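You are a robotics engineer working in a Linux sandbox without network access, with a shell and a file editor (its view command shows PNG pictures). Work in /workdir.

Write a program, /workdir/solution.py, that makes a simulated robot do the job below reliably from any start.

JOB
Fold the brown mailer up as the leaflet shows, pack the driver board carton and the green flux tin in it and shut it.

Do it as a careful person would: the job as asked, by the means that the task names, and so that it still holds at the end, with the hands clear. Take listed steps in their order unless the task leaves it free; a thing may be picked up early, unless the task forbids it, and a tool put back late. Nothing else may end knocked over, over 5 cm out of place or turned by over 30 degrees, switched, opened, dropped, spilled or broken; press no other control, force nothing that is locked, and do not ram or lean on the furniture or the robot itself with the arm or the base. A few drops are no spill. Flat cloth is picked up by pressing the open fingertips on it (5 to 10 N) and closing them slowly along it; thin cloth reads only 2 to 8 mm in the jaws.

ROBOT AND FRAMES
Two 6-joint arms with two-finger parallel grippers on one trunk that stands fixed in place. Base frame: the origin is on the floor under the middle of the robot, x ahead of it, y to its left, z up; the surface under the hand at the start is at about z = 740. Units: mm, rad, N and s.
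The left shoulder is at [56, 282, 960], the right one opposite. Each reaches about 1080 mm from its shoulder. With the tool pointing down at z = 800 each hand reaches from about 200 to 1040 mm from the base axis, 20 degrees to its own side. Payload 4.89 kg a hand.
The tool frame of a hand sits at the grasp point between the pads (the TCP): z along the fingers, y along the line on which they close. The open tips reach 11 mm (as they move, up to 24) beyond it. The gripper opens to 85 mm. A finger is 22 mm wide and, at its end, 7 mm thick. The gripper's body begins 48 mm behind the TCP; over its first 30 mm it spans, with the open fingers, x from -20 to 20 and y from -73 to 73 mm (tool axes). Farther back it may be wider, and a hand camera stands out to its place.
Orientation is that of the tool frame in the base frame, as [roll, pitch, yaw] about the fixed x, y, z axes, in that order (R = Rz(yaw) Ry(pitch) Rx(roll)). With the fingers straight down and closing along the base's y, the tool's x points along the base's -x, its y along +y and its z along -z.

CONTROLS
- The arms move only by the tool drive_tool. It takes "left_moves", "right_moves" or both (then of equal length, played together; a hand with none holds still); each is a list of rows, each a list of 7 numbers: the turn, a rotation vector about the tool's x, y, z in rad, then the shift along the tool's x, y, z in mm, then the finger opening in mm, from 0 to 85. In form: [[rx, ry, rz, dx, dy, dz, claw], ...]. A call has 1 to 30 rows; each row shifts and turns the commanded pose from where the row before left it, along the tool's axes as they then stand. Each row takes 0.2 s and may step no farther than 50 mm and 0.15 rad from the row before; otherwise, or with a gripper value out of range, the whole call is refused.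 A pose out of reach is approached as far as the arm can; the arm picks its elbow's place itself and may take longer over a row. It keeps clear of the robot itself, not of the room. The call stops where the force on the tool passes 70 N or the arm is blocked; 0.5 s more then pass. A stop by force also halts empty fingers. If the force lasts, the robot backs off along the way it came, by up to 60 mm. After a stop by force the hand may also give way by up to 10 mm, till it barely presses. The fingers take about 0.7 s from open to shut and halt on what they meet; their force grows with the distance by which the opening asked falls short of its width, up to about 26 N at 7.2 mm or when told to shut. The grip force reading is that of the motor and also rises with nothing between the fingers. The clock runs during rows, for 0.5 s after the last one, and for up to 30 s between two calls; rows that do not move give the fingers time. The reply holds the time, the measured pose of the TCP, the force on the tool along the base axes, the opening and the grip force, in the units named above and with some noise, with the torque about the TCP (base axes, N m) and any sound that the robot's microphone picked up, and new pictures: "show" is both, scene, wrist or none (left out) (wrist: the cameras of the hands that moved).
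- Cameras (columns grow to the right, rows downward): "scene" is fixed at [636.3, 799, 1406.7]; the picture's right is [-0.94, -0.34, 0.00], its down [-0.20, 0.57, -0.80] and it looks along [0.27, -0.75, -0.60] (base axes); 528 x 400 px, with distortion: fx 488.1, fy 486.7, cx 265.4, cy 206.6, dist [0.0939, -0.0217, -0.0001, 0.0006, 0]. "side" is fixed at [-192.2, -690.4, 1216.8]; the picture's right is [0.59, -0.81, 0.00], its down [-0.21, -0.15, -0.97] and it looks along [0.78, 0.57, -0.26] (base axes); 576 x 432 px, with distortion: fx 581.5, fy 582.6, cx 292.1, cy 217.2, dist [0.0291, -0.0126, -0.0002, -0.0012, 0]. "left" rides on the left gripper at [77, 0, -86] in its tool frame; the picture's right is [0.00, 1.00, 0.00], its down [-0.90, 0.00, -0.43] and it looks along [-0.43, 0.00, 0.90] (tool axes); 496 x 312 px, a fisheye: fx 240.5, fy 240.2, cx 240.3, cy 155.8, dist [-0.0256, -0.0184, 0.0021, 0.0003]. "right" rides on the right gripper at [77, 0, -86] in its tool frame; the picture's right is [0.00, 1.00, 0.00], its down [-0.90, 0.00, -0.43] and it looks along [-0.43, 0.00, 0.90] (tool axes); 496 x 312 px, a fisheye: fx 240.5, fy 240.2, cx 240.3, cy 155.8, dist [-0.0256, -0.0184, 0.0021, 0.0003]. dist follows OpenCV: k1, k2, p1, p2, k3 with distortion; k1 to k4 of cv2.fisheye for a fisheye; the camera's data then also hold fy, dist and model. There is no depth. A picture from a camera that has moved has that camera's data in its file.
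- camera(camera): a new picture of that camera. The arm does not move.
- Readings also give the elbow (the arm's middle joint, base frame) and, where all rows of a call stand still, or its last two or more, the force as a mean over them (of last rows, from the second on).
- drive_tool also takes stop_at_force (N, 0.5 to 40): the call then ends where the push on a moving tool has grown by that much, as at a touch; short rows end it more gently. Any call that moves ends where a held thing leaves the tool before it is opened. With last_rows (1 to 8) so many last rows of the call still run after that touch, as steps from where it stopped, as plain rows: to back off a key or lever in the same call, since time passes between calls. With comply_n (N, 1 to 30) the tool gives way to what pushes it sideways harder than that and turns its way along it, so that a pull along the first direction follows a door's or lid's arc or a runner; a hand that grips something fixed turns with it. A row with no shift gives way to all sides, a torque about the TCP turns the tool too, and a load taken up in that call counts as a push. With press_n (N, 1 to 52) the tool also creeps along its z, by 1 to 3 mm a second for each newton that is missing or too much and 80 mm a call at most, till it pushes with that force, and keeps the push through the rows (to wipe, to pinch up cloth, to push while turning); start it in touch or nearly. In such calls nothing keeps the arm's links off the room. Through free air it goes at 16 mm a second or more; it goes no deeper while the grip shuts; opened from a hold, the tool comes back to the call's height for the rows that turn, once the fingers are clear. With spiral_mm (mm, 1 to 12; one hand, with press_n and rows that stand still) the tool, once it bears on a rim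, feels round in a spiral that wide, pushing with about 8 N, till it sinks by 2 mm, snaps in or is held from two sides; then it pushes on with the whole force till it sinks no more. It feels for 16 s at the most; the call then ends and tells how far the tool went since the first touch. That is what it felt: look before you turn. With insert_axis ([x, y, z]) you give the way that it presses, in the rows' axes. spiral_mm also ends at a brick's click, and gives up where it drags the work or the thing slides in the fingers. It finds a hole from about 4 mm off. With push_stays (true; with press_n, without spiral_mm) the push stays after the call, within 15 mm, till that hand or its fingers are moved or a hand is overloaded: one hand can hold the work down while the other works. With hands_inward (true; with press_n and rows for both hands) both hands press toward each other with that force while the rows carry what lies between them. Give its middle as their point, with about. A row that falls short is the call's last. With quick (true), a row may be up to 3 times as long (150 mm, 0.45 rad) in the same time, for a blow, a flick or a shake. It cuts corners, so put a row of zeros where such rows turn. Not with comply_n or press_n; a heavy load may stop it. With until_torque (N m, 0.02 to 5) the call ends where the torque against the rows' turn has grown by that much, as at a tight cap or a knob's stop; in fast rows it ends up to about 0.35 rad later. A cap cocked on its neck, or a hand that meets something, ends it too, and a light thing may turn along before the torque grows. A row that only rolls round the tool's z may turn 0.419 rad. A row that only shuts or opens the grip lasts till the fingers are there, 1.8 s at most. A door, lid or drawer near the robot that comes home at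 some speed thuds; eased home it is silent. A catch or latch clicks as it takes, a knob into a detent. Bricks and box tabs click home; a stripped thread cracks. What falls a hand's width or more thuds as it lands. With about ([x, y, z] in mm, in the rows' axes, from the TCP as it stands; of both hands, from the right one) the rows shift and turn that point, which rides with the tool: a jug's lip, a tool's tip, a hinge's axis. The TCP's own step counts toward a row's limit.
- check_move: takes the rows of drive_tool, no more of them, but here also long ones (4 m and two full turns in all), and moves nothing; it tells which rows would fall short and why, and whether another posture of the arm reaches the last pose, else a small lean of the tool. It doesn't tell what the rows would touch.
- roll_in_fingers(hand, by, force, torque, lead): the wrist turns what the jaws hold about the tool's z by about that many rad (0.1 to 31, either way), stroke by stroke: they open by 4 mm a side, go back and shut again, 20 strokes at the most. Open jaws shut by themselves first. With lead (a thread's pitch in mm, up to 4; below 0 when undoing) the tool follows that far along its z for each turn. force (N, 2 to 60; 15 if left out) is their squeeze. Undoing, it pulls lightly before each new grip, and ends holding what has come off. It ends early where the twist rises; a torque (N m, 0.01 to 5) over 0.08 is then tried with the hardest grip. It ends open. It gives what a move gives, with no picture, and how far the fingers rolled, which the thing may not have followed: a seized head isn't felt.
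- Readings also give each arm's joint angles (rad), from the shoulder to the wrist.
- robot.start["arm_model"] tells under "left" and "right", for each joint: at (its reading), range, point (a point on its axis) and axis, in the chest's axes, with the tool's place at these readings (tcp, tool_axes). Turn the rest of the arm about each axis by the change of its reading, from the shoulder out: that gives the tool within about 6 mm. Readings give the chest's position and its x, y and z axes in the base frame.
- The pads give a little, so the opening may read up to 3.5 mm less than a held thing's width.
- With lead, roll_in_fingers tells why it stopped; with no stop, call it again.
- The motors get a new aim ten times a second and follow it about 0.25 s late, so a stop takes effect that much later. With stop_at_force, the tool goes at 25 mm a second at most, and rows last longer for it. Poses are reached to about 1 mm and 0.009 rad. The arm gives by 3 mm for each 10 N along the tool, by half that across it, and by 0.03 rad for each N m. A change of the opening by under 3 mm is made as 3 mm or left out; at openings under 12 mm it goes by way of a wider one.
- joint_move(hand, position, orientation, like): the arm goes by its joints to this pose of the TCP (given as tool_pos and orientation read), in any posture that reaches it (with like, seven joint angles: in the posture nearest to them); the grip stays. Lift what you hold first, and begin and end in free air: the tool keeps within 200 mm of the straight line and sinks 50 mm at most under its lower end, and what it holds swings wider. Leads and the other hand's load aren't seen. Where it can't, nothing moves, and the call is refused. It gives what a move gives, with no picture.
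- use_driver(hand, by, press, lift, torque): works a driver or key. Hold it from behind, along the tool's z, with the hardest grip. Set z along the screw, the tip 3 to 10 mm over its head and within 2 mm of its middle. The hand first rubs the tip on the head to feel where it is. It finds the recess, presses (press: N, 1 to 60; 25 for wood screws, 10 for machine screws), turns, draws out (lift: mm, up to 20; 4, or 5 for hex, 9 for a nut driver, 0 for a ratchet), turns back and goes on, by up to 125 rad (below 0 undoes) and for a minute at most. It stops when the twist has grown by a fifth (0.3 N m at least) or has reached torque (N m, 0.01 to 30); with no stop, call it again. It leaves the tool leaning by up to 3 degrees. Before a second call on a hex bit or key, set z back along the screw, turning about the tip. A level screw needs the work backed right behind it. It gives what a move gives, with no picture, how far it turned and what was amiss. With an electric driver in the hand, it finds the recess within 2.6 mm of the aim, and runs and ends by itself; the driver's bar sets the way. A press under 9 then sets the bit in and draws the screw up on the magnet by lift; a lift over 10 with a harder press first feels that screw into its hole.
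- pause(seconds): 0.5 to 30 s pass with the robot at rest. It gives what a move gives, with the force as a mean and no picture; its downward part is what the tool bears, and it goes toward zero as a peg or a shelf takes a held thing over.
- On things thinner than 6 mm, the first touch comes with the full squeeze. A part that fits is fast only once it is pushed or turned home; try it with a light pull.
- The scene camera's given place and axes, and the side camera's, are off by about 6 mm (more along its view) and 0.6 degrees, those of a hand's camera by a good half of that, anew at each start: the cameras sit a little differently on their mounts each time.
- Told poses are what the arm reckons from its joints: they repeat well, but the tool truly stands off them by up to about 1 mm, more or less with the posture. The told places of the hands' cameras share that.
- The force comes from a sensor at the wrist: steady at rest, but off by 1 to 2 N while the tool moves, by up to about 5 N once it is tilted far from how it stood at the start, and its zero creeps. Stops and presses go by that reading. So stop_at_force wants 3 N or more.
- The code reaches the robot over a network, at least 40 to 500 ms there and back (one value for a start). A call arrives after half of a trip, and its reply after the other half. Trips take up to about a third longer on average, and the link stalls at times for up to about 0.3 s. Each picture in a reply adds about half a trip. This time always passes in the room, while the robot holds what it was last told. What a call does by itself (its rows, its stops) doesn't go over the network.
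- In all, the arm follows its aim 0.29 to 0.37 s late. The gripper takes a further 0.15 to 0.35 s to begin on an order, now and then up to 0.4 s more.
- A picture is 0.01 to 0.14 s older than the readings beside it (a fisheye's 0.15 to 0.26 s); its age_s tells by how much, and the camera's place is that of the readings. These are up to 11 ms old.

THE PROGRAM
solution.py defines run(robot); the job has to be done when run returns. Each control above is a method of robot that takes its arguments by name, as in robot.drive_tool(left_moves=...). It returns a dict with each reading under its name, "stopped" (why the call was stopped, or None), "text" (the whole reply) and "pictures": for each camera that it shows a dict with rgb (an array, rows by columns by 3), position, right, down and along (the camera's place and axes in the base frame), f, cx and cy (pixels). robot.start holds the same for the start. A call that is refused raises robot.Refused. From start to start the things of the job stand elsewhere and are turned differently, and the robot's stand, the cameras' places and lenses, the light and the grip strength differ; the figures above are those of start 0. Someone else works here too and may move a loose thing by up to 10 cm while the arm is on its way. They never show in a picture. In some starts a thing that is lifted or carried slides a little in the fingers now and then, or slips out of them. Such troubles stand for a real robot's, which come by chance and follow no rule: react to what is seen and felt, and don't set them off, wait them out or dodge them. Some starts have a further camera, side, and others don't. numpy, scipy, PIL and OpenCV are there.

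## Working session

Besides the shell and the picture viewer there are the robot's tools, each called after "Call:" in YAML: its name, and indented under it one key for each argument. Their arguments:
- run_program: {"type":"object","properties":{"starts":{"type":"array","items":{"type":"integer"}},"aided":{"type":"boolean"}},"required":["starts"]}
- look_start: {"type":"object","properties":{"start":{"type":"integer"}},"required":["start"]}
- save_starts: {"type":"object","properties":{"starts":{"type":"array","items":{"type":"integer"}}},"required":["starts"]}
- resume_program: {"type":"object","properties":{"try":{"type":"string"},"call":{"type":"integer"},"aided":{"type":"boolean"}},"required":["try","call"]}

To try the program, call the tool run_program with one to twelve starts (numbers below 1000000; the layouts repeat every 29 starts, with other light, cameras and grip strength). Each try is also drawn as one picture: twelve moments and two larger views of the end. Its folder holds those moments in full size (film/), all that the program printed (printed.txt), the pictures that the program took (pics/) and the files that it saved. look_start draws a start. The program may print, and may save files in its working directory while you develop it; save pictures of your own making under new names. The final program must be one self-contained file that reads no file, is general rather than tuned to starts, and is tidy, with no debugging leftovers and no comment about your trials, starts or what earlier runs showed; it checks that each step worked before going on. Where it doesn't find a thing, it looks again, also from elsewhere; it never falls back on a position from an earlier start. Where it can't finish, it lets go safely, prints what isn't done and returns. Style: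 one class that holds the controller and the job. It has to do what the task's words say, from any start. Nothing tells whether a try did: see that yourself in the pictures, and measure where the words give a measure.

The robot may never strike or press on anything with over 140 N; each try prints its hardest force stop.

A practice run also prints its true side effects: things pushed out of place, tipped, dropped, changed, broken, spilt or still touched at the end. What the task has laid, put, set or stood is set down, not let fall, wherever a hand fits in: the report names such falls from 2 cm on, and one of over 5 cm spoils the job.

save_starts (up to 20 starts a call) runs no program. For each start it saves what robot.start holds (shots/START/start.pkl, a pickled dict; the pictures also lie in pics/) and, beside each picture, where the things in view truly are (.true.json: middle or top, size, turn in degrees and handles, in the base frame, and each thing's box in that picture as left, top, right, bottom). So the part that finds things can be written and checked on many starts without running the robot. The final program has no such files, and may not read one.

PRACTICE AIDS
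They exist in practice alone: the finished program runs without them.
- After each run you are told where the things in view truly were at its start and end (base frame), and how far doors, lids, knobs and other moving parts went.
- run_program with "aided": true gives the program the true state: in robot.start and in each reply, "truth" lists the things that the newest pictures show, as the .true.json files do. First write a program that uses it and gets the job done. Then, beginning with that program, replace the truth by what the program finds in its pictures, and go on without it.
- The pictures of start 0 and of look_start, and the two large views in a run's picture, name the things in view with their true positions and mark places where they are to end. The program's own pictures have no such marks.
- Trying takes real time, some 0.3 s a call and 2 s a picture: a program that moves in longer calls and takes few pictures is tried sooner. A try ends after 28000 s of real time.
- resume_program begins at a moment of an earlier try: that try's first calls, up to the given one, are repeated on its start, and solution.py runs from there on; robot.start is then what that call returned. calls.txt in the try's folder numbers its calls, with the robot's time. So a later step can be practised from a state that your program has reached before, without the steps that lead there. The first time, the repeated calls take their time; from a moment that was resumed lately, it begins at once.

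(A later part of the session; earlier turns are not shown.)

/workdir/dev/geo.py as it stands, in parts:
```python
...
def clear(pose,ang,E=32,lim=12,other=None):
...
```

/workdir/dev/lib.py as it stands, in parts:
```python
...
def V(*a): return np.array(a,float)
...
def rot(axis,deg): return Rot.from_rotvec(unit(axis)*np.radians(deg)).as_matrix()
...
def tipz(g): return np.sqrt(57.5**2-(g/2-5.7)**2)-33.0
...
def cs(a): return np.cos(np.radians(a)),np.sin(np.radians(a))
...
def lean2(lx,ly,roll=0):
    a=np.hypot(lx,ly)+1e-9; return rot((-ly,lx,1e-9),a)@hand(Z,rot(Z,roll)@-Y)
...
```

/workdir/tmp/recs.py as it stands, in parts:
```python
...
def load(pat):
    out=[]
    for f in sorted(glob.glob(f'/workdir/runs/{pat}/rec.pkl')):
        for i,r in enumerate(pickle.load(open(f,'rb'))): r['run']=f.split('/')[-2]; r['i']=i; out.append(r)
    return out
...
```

View /workdir/start0/pics/000_scene.png

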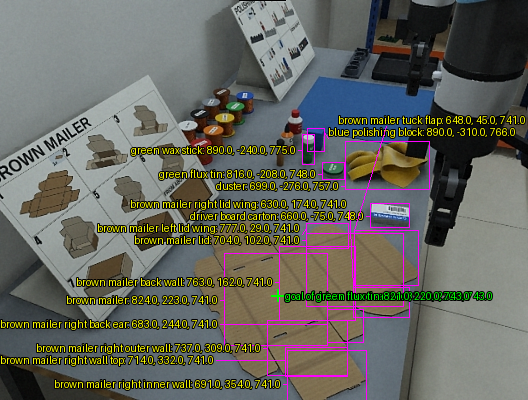

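```bash
cd /workdir && ls pics tmp/*.png | head -30; for n in 026 027 028 029 030; do echo == $n; cut -c1-210 runs/${n}_start3/log.txt | tail -22; done
```

```text
tmp/a.png
tmp/b.png
tmp/m.png
tmp/ov0.png
tmp/ov12.png
tmp/ov24.png
tmp/s0.png

pics:
== 026
   NOTE hardest press of base, trunk or arm so far: 43 N
stops so far: 1
[open] 272s L(-47.8 39.8 182.1)g24F(-1.5 2.6 6.0) RF(0 -2 -1) |box(1 -37 11)0 t10 bw=89 fw=89 lwt=93 l=4 rbe=90 rfe=90 riw=90 row=90 rwt=90 tf=104
   NOTE hardest press of base, trunk or arm so far: 43 N
stops so far: 1
[flap] 274s L(-92.9 -3.5 210.7)g24F(-1.5 2.4 2.0) RF(-1 -3 -0) |box(1 -35 3)0 t1 bw=89 fw=89 lwt=93 l=4 rbe=90 rfe=90 riw=91 row=90 rwt=90 tf=70
[see] 274s LF(-1 2 2) RF(-1 -3 -0) |box(1 -35 3)0 t1 bw=89 fw=89 lwt=93 l=4 rbe=90 rfe=90 riw=91 row=90 rwt=90 tf=70
   NOTE hardest press of base, trunk or arm so far: 43 N
stops so far: 1
[pre] 278s L(-114.2 81.5 85.9)g0F(3.0 3.6 -0.1) RF(-0 -2 -1) |box(1 -35 3)0 t1 bw=89 fw=89 low=90 lwt=93 l=4 rbe=90 rfe=90 riw=91 row=90 rwt=90
   NOTE hardest press of base, trunk or arm so far: 43 N
stops so far: 1
[174] 282s L(-54.0 44.9 88.1)g0e(-3 1 1)F(-9.7 4.5 7.5) RF(5 -6 -1) |box(7 -50 2)9 t1 bw=91 fw=89 liw=87 llW=10 low=90 lwt=92 l=16 rbe=90 rfe=90 riw=92 row=90 rwt=88
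[see] 282s LF(-10 5 8) RF(5 -6 -1) |box(7 -50 2)9 t1 bw=91 fw=89 liw=87 llW=10 low=90 lwt=92 l=16 rbe=90 rfe=90 riw=92 row=90 rwt=88
   NOTE hardest press of base, trunk or arm so far: 43 N
stops so far: 1
[held] 286s L(-53.4 51.9 88.0)g0e(-3 -0 1)F(-8.1 2.4 7.2) RF(6 -4 -2) |box(7 -47 2)7 bw=91 fw=89 liw=87 llW=12 low=90 lwt=92 l=16 rbe=90 rfe=90 riw=92 row=90 rwt=88
[see] 286s LF(-8 2 7) RF(6 -4 -2) |box(7 -47 2)7 bw=91 fw=89 liw=87 llW=12 low=90 lwt=92 l=16 rbe=90 rfe=90 riw=92 row=90 rwt=88
   NOTE hardest press of base, trunk or arm so far: 43 N
stops so far: 1
stopped in row 9 (right hand): the held thing left the tool; the commanded pose is now the measured one
[wing] 289s LF(1 3 1) RF(0 -2 -0) STOP row 9 (right hand): the held thing left the tool; the commanded pose  |box(2 -37 1)0 bw=91 fw=89 llW=2 low=90 lwt=92 l=5 rbe=90 rfe=90 riw=92 row=90 rwt=87
== 027
[see] 320s LF(-1 1 1) RF(-2 -0 -1) |box(0 1 1)0 fw=90 lbe=90 liw=87 llW=99 low=90 lwt=92 rfe=90 riw=93 row=90 rwt=86 tf=55
   NOTE hardest press of base, trunk or arm so far: 43 N
stops so far: 1
[around] 323s L(-89.4 -9.0 29.3)g45F(-1.4 -0.1 1.1) RF(-3 0 -2) |box(0 0 1)0 bw=89 fw=90 lbe=90 liw=87 llW=99 low=90 lwt=92 l=2 rfe=90 rwt=86 tf=55
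   NOTE hardest press of base, trunk or arm so far: 43 N
stops so far: 1
[pinch] 325s L(-89.7 -8.6 24.2)g10F(-1.9 -0.2 1.0) RF(-2 0 -1) |box(1 -0 2)0 bw=89 fw=90 lbe=90 liw=88 llW=99 low=90 lwt=92 l=2 rfe=90 rwt=86 tf=55
[see] 325s LF(-2 -0 1) RF(-2 0 -1) |box(1 -0 2)0 bw=89 fw=90 lbe=90 liw=88 llW=99 low=90 lwt=92 l=2 rfe=90 rwt=86 tf=55
   NOTE hardest press of base, trunk or arm so far: 43 N
stops so far: 1
[pre] 328s LF(-2 0 1) R(114.1 81.1 87.2)g0F(-2.9 0.8 -1.6) |box(0 1 2)0 bw=89 fw=90 lbe=90 liw=88 llW=99 low=90 lwt=92 rbe=90 riw=93 row=90 rwt=86
   NOTE hardest press of base, trunk or arm so far: 43 N
stops so far: 1
[174] 332s LF(-3 2 1) R(51.6 43.4 87.9)g0F(0.2 -3.3 -1.3) |box(-1 3 3)1 t1 lbe=90 liw=88 llW=99 low=90 lwt=92 l=1 rbe=90 rfe=90 riw=93 rlW=161 row=90 rwt=86
[see] 332s LF(-3 2 1) RF(0 -3 -1) |box(-1 3 3)1 t1 bw=89 fw=90 liw=88 llW=99 low=90 lwt=92 l=1 rbe=90 rfe=90 riw=93 rlW=161 row=90 rwt=86
   NOTE hardest press of base, trunk or arm so far: 43 N
stops so far: 1
[held] 336s LF(-2 2 2) R(50.5 51.8 87.0)g0F(-1.0 -4.3 -0.7) |box(-1 3 2)2 bw=88 fw=90 liw=88 llW=99 low=90 lwt=92 rbe=90 rfe=90 riw=93 rlW=172 row=90 rwt=86
[see] 336s LF(-2 2 2) RF(-1 -4 -1) |box(-1 3 2)2 bw=88 fw=90 liw=88 llW=99 low=90 lwt=92 rbe=90 rfe=90 riw=93 rlW=172 row=90 rwt=86
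   NOTE hardest press of base, trunk or arm so far: 43 N
stops so far: 1
[wing] 339s LF(-2 0 1) RF(-4 1 -2) |box(0 1 2)0 bw=89 fw=90 lbe=90 liw=88 llW=99 low=90 lwt=92 rbe=90 riw=93 rlW=99 row=90 rwt=86
== 028
   NOTE hardest press of base, trunk or arm so far: 43 N
stops so far: 1
   NOTE hardest press of base, trunk or arm so far: 43 N
stops so far: 1
   NOTE hardest press of base, trunk or arm so far: 43 N
stops so far: 1
[free] 345s L(-90.4 -52.2 110.6)g36F(-1.2 0.0 0.7) RF(-3 -0 -0) |box(0 0 1)0 bw=89 fw=90 lbe=90 liw=88 llW=99 low=90 lwt=91 l=2 rfe=90 rlW=99 rwt=86 tf=55
   NOTE hardest press of base, trunk or arm so far: 43 N
stops so far: 1
[ledge] 349s L(-97.9 -0.1 61.7)g0F(1.4 1.4 -0.3) RF(-3 -0 -0) |box(0 0 1)0 bw=89 fw=90 lbe=90 liw=88 llW=99 low=90 lwt=91 l=2 riw=93 rlW=99 rwt=86 tf=55
   NOTE hardest press of base, trunk or arm so far: 43 N
stops so far: 1
[press] 351s L(-98.2 0.1 57.6)g0F(1.6 -4.9 24.3) RF(-3 -0 -0) |box(0 0 2)0 bw=89 fw=90 lbe=90 liw=88 llW=99 low=90 lwt=91 l=2 riw=93 rlW=99 rwt=86 tf=55
[see] 351s LF(2 -5 24) RF(-3 -0 -0) |box(0 0 2)0 bw=89 fw=90 liw=88 llW=99 low=90 lwt=91 l=2 rfe=90 riw=93 rlW=99 row=90 rwt=86 tf=55
   NOTE hardest press of base, trunk or arm so far: 43 N
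stops so far: 1
[FAR pre] 354s L(-98.2 0.4 57.6)g0F(0.7 -3.6 24.3) R(36.5 16.0 228.7)g29e(39 -40 34)F(-1.4 -0.2 0.0) |box(0 0 2)0 bw=89 fw=90 liw=88 llW=99 low=90 lwt=91 l=2 rfe=90 riw=93 rlW=99 row=90 rwt=86 tf=55
== 029
   NOTE hardest press of base, trunk or arm so far: 43 N
stops so far: 1
[34] 369s L(-0.5 -13.8 93.5)g60e(-0 0 3)F(-0.3 -0.5 5.4) RF(0 -2 25) |box(-1 0 1)1 bw=91 fw=90 lfe=90 liw=88 llW=99 lwt=91 l=48 rbe=90 riw=93 rlW=99 row=90 rwt=86 tf=109
[see] 369s LF(-0 -0 5) RF(0 -2 25) |box(-1 0 1)1 bw=91 fw=90 lfe=90 liw=88 llW=99 lwt=91 l=48 rbe=90 riw=93 rlW=99 row=90 rwt=86 tf=109
   NOTE hardest press of base, trunk or arm so far: 43 N
stops so far: 1
[24] 372s L(-0.5 -6.1 75.3)g81e(-0 1 2)F(0.7 1.3 6.1) RF(1 -2 25) |box(-1 0 1)1 bw=91 fw=90 liw=88 llW=99 low=90 lwt=91 l=55 rbe=90 riw=93 rlW=99 row=90 rwt=86 tf=113
[see] 372s LF(1 1 6) RF(1 -2 25) |box(-1 0 1)1 bw=91 fw=90 liw=88 llW=99 low=90 lwt=91 l=55 rbe=90 riw=93 rlW=99 row=90 rwt=86 tf=112
   NOTE hardest press of base, trunk or arm so far: 43 N
stops so far: 1
stopped in row 6 (left hand): the held thing left the tool; the commanded pose is now the measured one
[fwd] 374s L(-0.5 -33.3 71.6)g79F(0.1 2.6 1.5) RF(1 -2 25) STOP row 6 (left hand): the held thing left the tool; the commanded pose i |box(-1 0 1)1 bw=91 fw=90 lfe=90 liw=88 llW=99 lwt=91 l=75 rbe=90 riw=93 rlW
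[see] 374s LF(0 3 2) RF(1 -2 25) STOP row 6 (left hand): the held thing left the tool; the commanded pose i |box(-1 0 1)1 bw=91 fw=90 lfe=90 liw=88 llW=99 lwt=91 l=75 rbe=90 riw=93 rlW=99 row=90 rwt=86 tf=70
   NOTE hardest press of base, trunk or arm so far: 43 N
stops so far: 1
[down] 379s L(0.4 -52.5 63.8)g81e(0 2 4)F(0.4 6.0 8.1) RF(1 -2 25) |box(-1 0 1)1 fw=90 lfe=90 liw=88 llW=99 low=90 lwt=91 l=85 rbe=90 riw=93 rlW=99 row=90 rwt=86 tf=54
[see] 379s LF(0 6 8) RF(1 -2 25) |box(-1 0 1)1 fw=90 lfe=90 liw=88 llW=99 low=90 lwt=91 l=85 rbe=90 riw=93 rlW=99 row=90 rwt=86 tf=54
   NOTE hardest press of base, trunk or arm so far: 43 N
stops so far: 1
[up] 381s L(0.2 -55.4 99.6)g78F(0.6 0.8 -0.6) RF(1 -1 24) |box(-1 0 1)1 bw=91 fw=90 lfe=90 liw=88 llW=99 lwt=91 l=60 rbe=90 riw=93 rlW=99 row=90 rwt=86 tf=54
[see] 381s LF(1 1 -1) RF(1 -1 24) |box(-1 0 1)1 bw=91 fw=90 lfe=90 liw=88 llW=99 lwt=91 l=60 rbe=90 riw=93 rlW=99 row=90 rwt=86 tf=54
[see] 387s LF(1 1 -0) RF(1 -1 25) |box(-1 0 1)1 bw=91 fw=90 lfe=90 liw=88 llW=99 lwt=91 l=60 rbe=90 riw=93 rlW=99 row=90 rwt=86 tf=54
== 030
   NOTE hardest press of base, trunk or arm so far: 43 N
stops so far: 1
stopped in row 3 (left hand): the held thing left the tool; the commanded pose is now the measured one
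[fwd] 374s L(-0.3 -36.5 78.3)g44F(-0.4 0.3 0.4) RF(0 -1 24) STOP row 3 (left hand): the held thing left the tool; the commanded pose i |box(-1 0 1)1 bw=91 fw=90 lfe=90 liw=88 llW=99 lwt=91 l=70 rbe=90 riw=93 rl
[see] 374s LF(-0 0 0) RF(0 -1 24) STOP row 3 (left hand): the held thing left the tool; the commanded pose i |box(-1 0 1)1 bw=91 fw=90 lfe=90 liw=88 llW=99 lwt=91 l=70 rbe=90 riw=93 rlW=99 row=90 rwt=86 tf=103
   NOTE hardest press of base, trunk or arm so far: 43 N
stops so far: 1
[fwd] 376s L(-0.1 -43.4 70.8)g50F(-0.9 1.7 1.7) RF(-0 -1 24) |box(-1 0 1)1 bw=91 fw=90 lfe=90 liw=88 llW=99 lwt=91 l=77 rbe=90 riw=93 rlW=99 row=90 rwt=86 tf=100
[see] 376s LF(-1 2 2) RF(-0 -1 24) |box(-1 0 1)1 bw=91 fw=90 lfe=90 liw=88 llW=99 lwt=91 l=77 rbe=90 riw=93 rlW=99 row=90 rwt=86 tf=100
   NOTE hardest press of base, trunk or arm so far: 43 N
stops so far: 1
[down] 380s L(0.0 -50.0 52.8)g50F(0.6 0.5 3.8) RF(0 -1 24) |box(-1 0 1)1 fw=89 lfe=90 liw=88 llW=99 low=90 lwt=91 l=91 rbe=90 riw=93 rlW=99 row=90 rwt=86 tf=88
[see] 380s LF(1 0 4) RF(0 -1 24) |box(-1 0 1)1 fw=89 lfe=90 liw=88 llW=99 low=90 lwt=91 l=91 rbe=90 riw=93 rlW=99 row=90 rwt=86 tf=88
   NOTE hardest press of base, trunk or arm so far: 43 N
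stops so far: 1
[up] 382s L(0.1 -50.1 71.2)g50F(-0.4 0.4 -0.4) RF(0 -1 24) |box(-1 0 1)1 fw=89 lfe=90 liw=88 llW=99 low=90 lwt=91 l=91 rbe=90 riw=93 rlW=99 row=90 rwt=86 tf=88
[see] 382s LF(-0 0 -0) RF(0 -1 24) |box(-1 0 1)1 fw=89 lfe=90 liw=88 llW=99 low=90 lwt=91 l=91 rbe=90 riw=93 rlW=99 row=90 rwt=86 tf=88
   NOTE hardest press of base, trunk or arm so far: 43 N
stops so far: 1
[up] 384s L(-0.1 -65.9 111.3)g50F(0.3 0.6 -0.3) RF(0 -1 24) |box(-1 0 1)1 bw=91 fw=89 lfe=90 liw=88 llW=99 lwt=91 l=91 rbe=90 riw=93 rlW=99 row=90 rwt=86 tf=88
[see] 384s LF(0 1 -0) RF(0 -1 24) |box(-1 0 1)1 bw=91 fw=89 lfe=90 liw=88 llW=99 lwt=91 l=91 rbe=90 riw=93 rlW=99 row=90 rwt=86 tf=88
[see] 390s LF(0 1 -0) RF(0 -1 24) |box(-1 0 1)1 bw=91 fw=89 lfe=90 liw=88 llW=99 lwt=91 l=91 rbe=90 riw=93 rlW=99 row=90 rwt=86 tf=89
```

```bash
cd /workdir && python3 - <<'E'
import json
t=json.load(open('tmp/truth.json'))
k=list(t)[0]
print(k, type(t[k]))
for n,v in (t[k].items() if isinstance(t[k],dict) else enumerate(t[k])): print(n, str(v)[:260])
E
cat tmp/t9.py | head -60
```

```text
0 <class 'dict'>
brown mailer {'name': 'brown mailer', 'centre': [824.0, 223.0, 741.0], 'size': [186.0, 113.0, 3.0], 'yaw': 135.0, 'tilt': 0, 'foot_top_z': [740.0, 743.0], 'box': [199, 250, 278, 269]}
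driver board carton {'name': 'driver board carton', 'centre': [660.0, -75.0, 748.0], 'size': [78.0, 48.0, 17.0], 'yaw': 8.0, 'tilt': 0, 'foot_top_z': [740.0, 757.0], 'box': [276, 294, 316, 322]}
brown mailer inside {'name': 'brown mailer inside', 'top': [821.0, 220.0, 743.0], 'size': [142.0, 86.0], 'yaw': 135.0}
green flux tin {'name': 'green flux tin', 'centre': [816.0, -208.0, 748.0], 'size': [51.0, 51.0, 17.0], 'yaw': -89.0, 'tilt': 0, 'foot_top_z': [740.0, 757.0], 'box': [381, 289, 407, 302]}
duster {'name': 'duster', 'centre': [699.0, -276.0, 757.0], 'corners': [[603.0, -310.0, 762.0], [662.0, -360.0, 741.0], [799.0, -281.0, 746.0], [765.0, -186.0, 741.0]], 'top_z': 786.0, 'own_corners': [[765.0, -186.0, 741.0], [799.0, -281.0, 746.0], [630.0, -288.0, 74
brown mailer right back ear {'name': 'brown mailer right back ear', 'centre': [683.0, 244.0, 741.0], 'handles': [[672.0, 260.0, 741.0]], 'moves': 'turns', 'axis': [0.7, 0.71, 0.0], 'pivot': [699.0, 225.0, 741.0], 'now': 0.0, 'shut_open': [90.0, 0.0], 'box': [177, 269, 201, 279]}
brown mailer right lid wing {'name': 'brown mailer right lid wing', 'centre': [630.0, 174.0, 741.0], 'handles': [[608.0, 180.0, 741.0]], 'moves': 'turns', 'axis': [0.7, 0.71, 0.0], 'pivot': [647.0, 161.0, 741.0], 'now': 0.0, 'shut_open': [90.0, 0.0], 'box': [181, 278, 205, 296]}
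brown mailer right inner wall {'name': 'brown mailer right inner wall', 'centre': [691.0, 354.0, 741.0], 'handles': [[676.0, 369.0, 741.0]], 'moves': 'turns', 'axis': [0.7, 0.71, 0.0], 'pivot': [711.0, 334.0, 741.0], 'now': 0.0, 'shut_open': [90.0, 0.0], 'box': [145, 255, 172, 272]}
brown mailer right wall top {'name': 'brown mailer right wall top', 'centre': [714.0, 332.0, 741.0], 'moves': 'turns', 'axis': [0.7, 0.71, 0.0], 'pivot': [716.0, 329.0, 741.0], 'now': 0.0, 'shut_open': [90.0, 0.0], 'box': [170, 255, 175, 271]}
brown mailer right outer wall {'name': 'brown mailer right outer wall', 'centre': [737.0, 309.0, 741.0], 'moves': 'turns', 'axis': [0.7, 0.71, 0.0], 'pivot': [757.0, 288.0, 741.0], 'now': -0.0, 'shut_open': [90.0, 0.0], 'box': [173, 254, 199, 272]}
green wax stick {'name': 'green wax stick', 'centre': [890.0, -240.0, 775.0], 'size': [27.0, 27.0, 70.0], 'yaw': -90.0, 'tilt': 0, 'foot_top_z': [740.0, 810.0], 'box': [418, 260, 432, 296]}
blue polishing block {'name': 'blue polishing block', 'centre': [890.0, -310.0, 766.0], 'size': [22.0, 40.0, 52.0], 'yaw': -90.0, 'tilt': 0, 'foot_top_z': [740.0, 792.0], 'box': [448, 273, 466, 306]}
brown mailer lid {'name': 'brown mailer lid', 'centre': [704.0, 102.0, 741.0], 'moves': 'turns', 'axis': [-0.71, 0.7, 0.0], 'pivot': [743.0, 141.0, 741.0], 'now': -0.0, 'shut_open': [90.0, 0.0], 'box': [204, 273, 284, 297]}
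brown mailer back wall {'name': 'brown mailer back wall', 'centre': [763.0, 162.0, 741.0], 'moves': 'turns', 'axis': [-0.71, 0.7, 0.0], 'pivot': [784.0, 182.0, 741.0], 'now': -0.0, 'shut_open': [90.0, 0.0], 'box': [200, 264, 280, 278]}
brown mailer tuck flap {'name': 'brown mailer tuck flap', 'centre': [648.0, 45.0, 741.0], 'handles': [[636.0, 33.0, 741.0]], 'moves': 'turns', 'axis': [-0.71, 0.7, 0.0], 'pivot': [666.0, 63.0, 741.0], 'now': -0.0, 'shut_open': [90.0, 0.0], 'box': [207, 291, 283, 307]}
brown mailer left lid wing {'name': 'brown mailer left lid wing', 'centre': [777.0, 29.0, 741.0], 'handles': [[783.0, 7.0, 741.0]], 'moves': 'turns', 'axis': [-0.7, -0.71, 0.0], 'pivot': [764.0, 46.0, 741.0], 'now': 0.0, 'shut_open': [90.0, 0.0], 'box': [277, 273, 304, 290]}
from off import *
ims=[]
for run in('031_start13','034_start20','031_start9'):
    R=load(run); C=[r for r in R if r['tag'] in('cal','cal0')]; m=M(); V=[m.view(r) for r in C]
    t=m.top_view(V,(640,60),330,1.5); ims.append(np.uint8(255*np.dstack([t['card'],t['known']*.4+t['white']*.6,t['table']])))
    v=V[0]; ims.append(cv2.resize(np.uint8(255*np.dstack([v['card'],v['known']*.4+v['white']*.6,v['table']])),ims[0].shape[:2]))
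sheet(ims[::2]+ims[1::2],3)
```

```bash
cd /workdir && python3 - <<'E'
import json,cv2,numpy as np
ims=[]
for s in (3,7,11,14,17,21):
    im=cv2.imread(f'shots/{s}/pics/000_scene.png'); ims.append(cv2.resize(im,(528,400)))
cv2.imwrite('tmp/m.png',np.vstack([np.hstack(ims[:3]),np.hstack(ims[3:])]))
E
ls runs/025_start3 runs/025_start3/pics | head -40; cat runs/024_start3/log.txt | grep -v -e NOTE -e 'stops so' | cut -c1-170 | head -50
```

```text
runs/025_start3:
calls.txt
film
film.png
log.txt
pics
printed.txt
solution.py

runs/025_start3/pics:
186_scene.json
186_scene.png
187_scene.json
187_scene.png
192_scene.json
192_scene.png
194_scene.json
194_scene.png
196_scene.json
196_scene.png
198_scene.json
198_scene.png
201_scene.json
201_scene.png
203_scene.json
203_scene.png
205_scene.json
205_scene.png
[low] 239s L(-53.9 -8.8 10.5)g0F(0.5 -0.8 1.1) RF(-2 -1 -0) |box(0 1 2)0 bw=88 fw=88 lbe=90 lfe=90 liw=56 low=90 lwt=99 rbe=90 riw=88 row=90 rwt=93
[see] 239s LF(0 -1 1) RF(-2 -1 -0) |box(0 1 2)0 bw=88 fw=88 lbe=90 lfe=90 liw=56 low=90 lwt=99 rbe=90 riw=88 row=90 rwt=93
[pre] 242s L(-71.9 -7.3 15.8)g0e(4 1 2)F(12.4 -2.5 2.0) RF(-13 -1 -0) |box(-4 1 2)0 bw=88 fw=88 lbe=89 lfe=89 liw=93 low=89 lwt=77 rbe=90 riw=88 row=90 rwt=93
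[see] 242s LF(12 -3 2) RF(-13 -1 -0) |box(-4 1 2)0 bw=88 fw=88 lbe=89 lfe=89 liw=93 low=89 lwt=77 rbe=90 riw=88 row=90 rwt=93
[push] 245s L(-83.8 -8.4 18.0)g0F(23.9 -1.2 0.1) RF(-25 -0 -1) |box(-8 0 3)0 bw=88 fw=88 lbe=90 lfe=90 liw=107 low=90 lwt=73 rbe=90 riw=88 row=90 rwt=93
[see] 245s LF(24 -1 0) RF(-25 -0 -1) |box(-8 0 3)0 bw=88 fw=88 lbe=90 lfe=90 liw=107 low=90 lwt=73 rbe=90 riw=88 row=90 rwt=93
[top] 249s L(-79.9 4.8 64.2)g0F(0.0 0.7 0.0) RF(-1 -2 -0) |box(0 1 2)0 fw=88 lbe=90 lfe=90 liw=102 low=90 lwt=77 l=-1 rbe=90 riw=88 row=90 rwt=93
[click] 251s L(-78.1 5.1 60.5)g0F(-1.2 -8.8 27.4) RF(-2 -1 -0) heard=click, click |box(0 1 2)0 fw=89 lbe=90 lfe=90 liw=86 low=90 lwt=94 l=-1 rbe=90 riw=88 row=90 rwt=93
[see] 251s LF(-1 -9 27) RF(-2 -1 -0) heard=click, click |box(0 1 2)0 fw=89 lbe=90 lfe=90 liw=86 low=90 lwt=94 l=-1 rbe=90 riw=88 row=90 rwt=93
[off] 253s L(-78.2 5.3 88.9)g0F(-0.4 0.6 -0.6) RF(-1 -2 -1) |box(0 1 2)0 fw=89 lbe=90 lfe=90 liw=87 low=90 lwt=93 l=-1 rbe=90 riw=88 row=90 rwt=93
[see] 253s LF(-0 1 -1) RF(-1 -2 -1) |box(0 1 2)0 fw=89 lbe=90 lfe=90 liw=87 low=90 lwt=93 l=-1 rbe=90 riw=88 row=90 rwt=93
```

View /workdir/tmp/m.png

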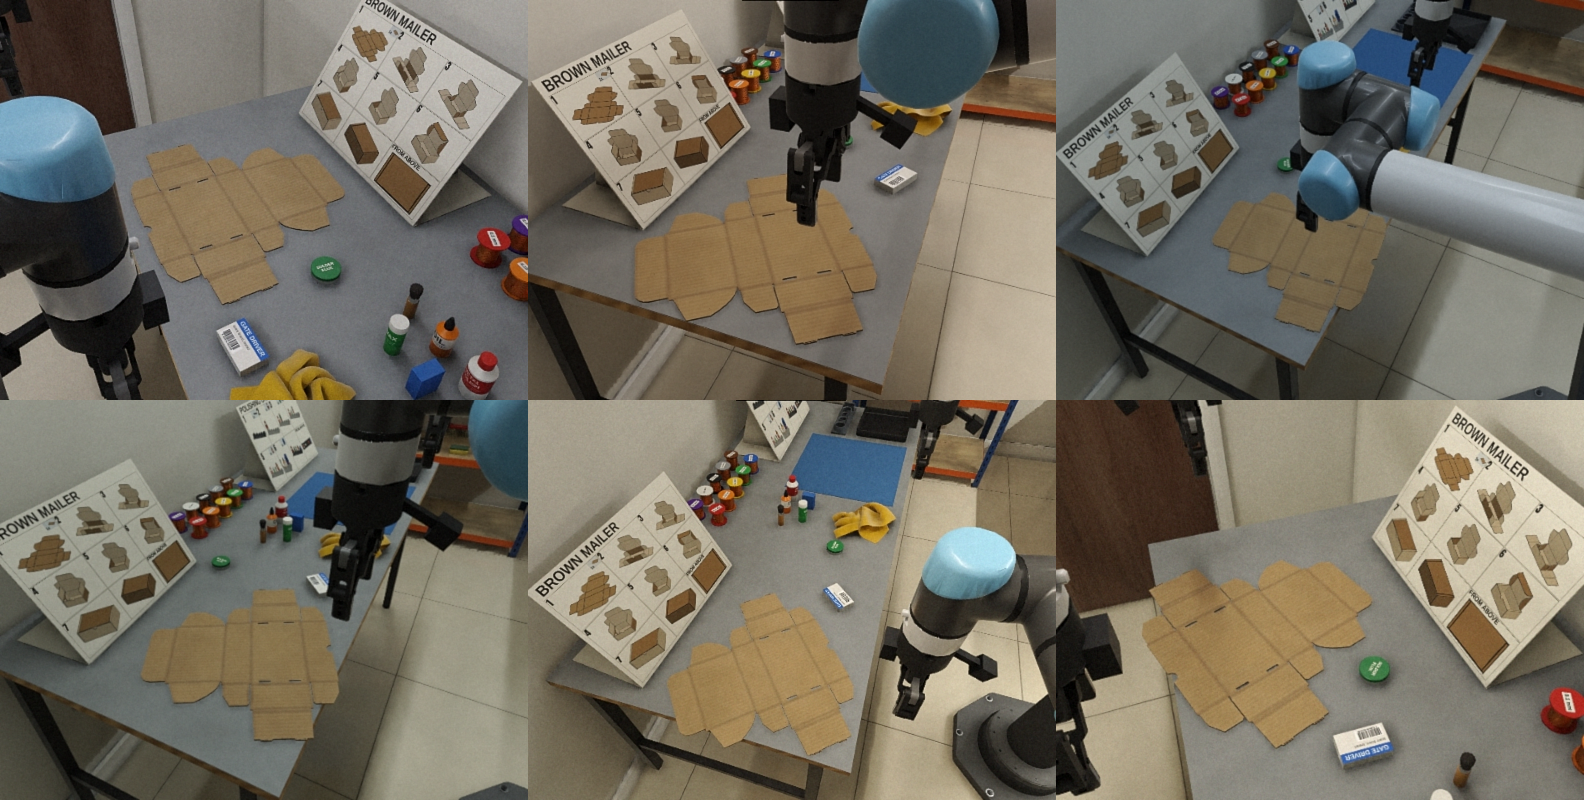

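```bash
cd /workdir && cat > tmp/g1.py <<'E'
import sys; sys.path.insert(0,'/workdir/dev')
from geo import *
ang=dict(fw=90,bw=90,l=1,tf=55)
for c in 'lr': ang.update({c+'fe':90,c+'be':90,c+'lW':95,c+'ow':90,c+'wt':90,c+'iw':90})
def pose(x,y,z,ln,tl,g,w=50):
    # item bottom centre at x,y,z
    R0=lean2(0,-ln); T=rot(Y,-np.sign(x)*tl)
    tip=V(0,0,3+11*cs(ln)[1]); p=tip-R0[:,2]*tipz(w)
    return V(x,y,z+w/2*cs(tl)[1])+T@p,T@R0,g
for ln in (18,24):
  for tl in (10,14):
    print('lean',ln,'tilt',tl)
    for x,y,z,g in ((-38,0,3,50),(-38,0,3,60),(-38,0,3,66),(38,0,3,60),(38,0,25,60),(38,0,45,50),(38,0,66,50),(38,-8,66,50),(38,-30,75,50),(38,-50,75,50),(90,-50,75,50)):
        print('  ',x,y,z,g,clear(pose(x,y,z,ln,tl,g),ang,E=100,lim=12))
E
python3 tmp/g1.py
```

```text
lean 18 tilt 10
   -38 0 3 50 pad-/base:2 link+/liw:3 link+/lwt:4 pad-/TABLE:5 link+/lfe:7 link+/low:9 pad+/liw:11
   -38 0 3 60 link+/lwt:1 link+/liw:2 pad-/base:3 link+/lfe:4 link+/low:6 pad-/TABLE:6 pad+/liw:6 pad+/lfe:10 pad+/lbe:11
   -38 0 3 66 link+/lwt:1 link+/liw:1 pad+/liw:3 pad-/base:4 link+/lfe:4 link+/low:5 pad-/TABLE:7 pad+/lfe:7 pad+/lbe:8 pad+/lwt:10 pad+/low:10
   38 0 3 60 link-/rwt:1 link-/riw:2 pad+/base:3 link-/rfe:4 link-/row:6 pad+/TABLE:6 pad-/riw:6 pad-/rfe:10 pad-/rbe:11
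   38 0 25 60 link-/rlW:6 pad-/riw:6 body/tf:8 pad-/rwt:9 pad-/rfe:10
   38 0 45 50 body/tf:-1 link-/rlW:2 pad-/riw:12
   38 0 66 50 body/tf:-1 link-/rlW:2 pad-/rlW:5
   38 -8 66 50 body/tf:-0 link-/rlW:10 pad-/rlW:11
   38 -30 75 50 
   38 -50 75 50 
   90 -50 75 50 
lean 18 tilt 14
   -38 0 3 50 pad-/base:1 pad-/TABLE:4 link+/liw:8 link+/lwt:9 link+/llW:11 pad+/liw:12
   -38 0 3 60 pad-/base:2 pad-/TABLE:5 link+/lwt:7 link+/liw:7 pad+/liw:8 link+/lfe:11 link+/llW:11 pad+/lfe:11 link+/low:12
   -38 0 3 66 pad-/base:2 pad+/liw:5 pad-/TABLE:5 link+/lwt:6 link+/liw:7 pad+/lfe:9 pad+/lbe:10 link+/lfe:10 link+/low:11 link+/llW:11 pad+/low:12
   38 0 3 60 pad+/base:2 pad+/TABLE:5 link-/rwt:7 link-/riw:7 pad-/riw:8 link-/rfe:11 link-/rlW:11 pad-/rfe:11 link-/row:12
   38 0 25 60 link-/rlW:5 pad-/riw:8 body/tf:8 pad-/rwt:10
   38 0 45 50 body/tf:-1 link-/rlW:3
   38 0 66 50 body/tf:-1 link-/rlW:3 pad-/rlW:6
   38 -8 66 50 body/tf:-0 link-/rlW:10 pad-/rlW:11
   38 -30 75 50 
   38 -50 75 50 
   90 -50 75 50 
lean 24 tilt 10
   -38 0 3 50 pad-/base:2 link+/liw:2 link+/lwt:3 pad-/TABLE:5 link+/lfe:6 link-/fw:8 link+/low:8 pad+/liw:11
   -38 0 3 60 link+/lwt:-1 link+/liw:-0 link+/lfe:2 pad-/base:3 link+/low:5 pad-/TABLE:6 pad+/liw:6 link-/fw:8 pad+/lfe:10 pad+/lbe:11
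   -38 0 3 66 link+/lwt:-1 link+/liw:0 link+/lfe:2 pad+/liw:3 link+/low:3 pad-/base:3 pad-/TABLE:6 pad+/lfe:7 link-/fw:8 pad+/lbe:9 pad+/lwt:10 pad+/low:10
   38 0 3 60 link-/rwt:-1 link-/riw:-0 link-/rfe:2 pad+/base:3 link-/row:5 pad+/TABLE:6 pad-/riw:6 link+/fw:8 pad-/rfe:10 pad-/rbe:11
   38 0 25 60 pad-/riw:6 pad-/rwt:9 pad-/rfe:10 link-/rlW:11
   38 0 45 50 link-/rlW:7 body/tf:11 pad-/riw:12
   38 0 66 50 body/tf:3 pad-/rlW:5 link-/rlW:7
   38 -8 66 50 body/tf:10 pad-/rlW:12
   38 -30 75 50 
   38 -50 75 50 
   90 -50 75 50 
lean 24 tilt 14
   -38 0 3 50 pad-/base:1 pad-/TABLE:4 link-/fw:7 link+/liw:7 link+/lwt:7 link+/lfe:11 pad+/liw:12
   -38 0 3 60 pad-/base:2 link+/lwt:4 pad-/TABLE:5 link+/liw:5 link-/fw:6 pad+/liw:7 link+/lfe:8 link+/low:10 pad+/lfe:11
   -38 0 3 66 pad-/base:2 link+/lwt:4 pad+/liw:5 link+/liw:5 pad-/TABLE:5 link-/fw:6 link+/lfe:8 link+/low:9 pad+/lfe:9 pad+/lbe:11 pad+/low:12
   38 0 3 60 pad+/base:2 link-/rwt:4 pad+/TABLE:5 link-/riw:5 link+/fw:6 pad-/riw:7 link-/rfe:8 link-/row:10 pad-/rfe:11
   38 0 25 60 pad-/riw:7 link-/rlW:10 pad-/rwt:10 pad-/rfe:12
   38 0 45 50 link-/rlW:8 body/tf:11
   38 0 66 50 body/tf:2 pad-/rlW:6 link-/rlW:7
   38 -8 66 50 body/tf:9 pad-/rlW:12
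   38 -30 75 50 
   38 -50 75 50 
   90 -50 75 50 
```

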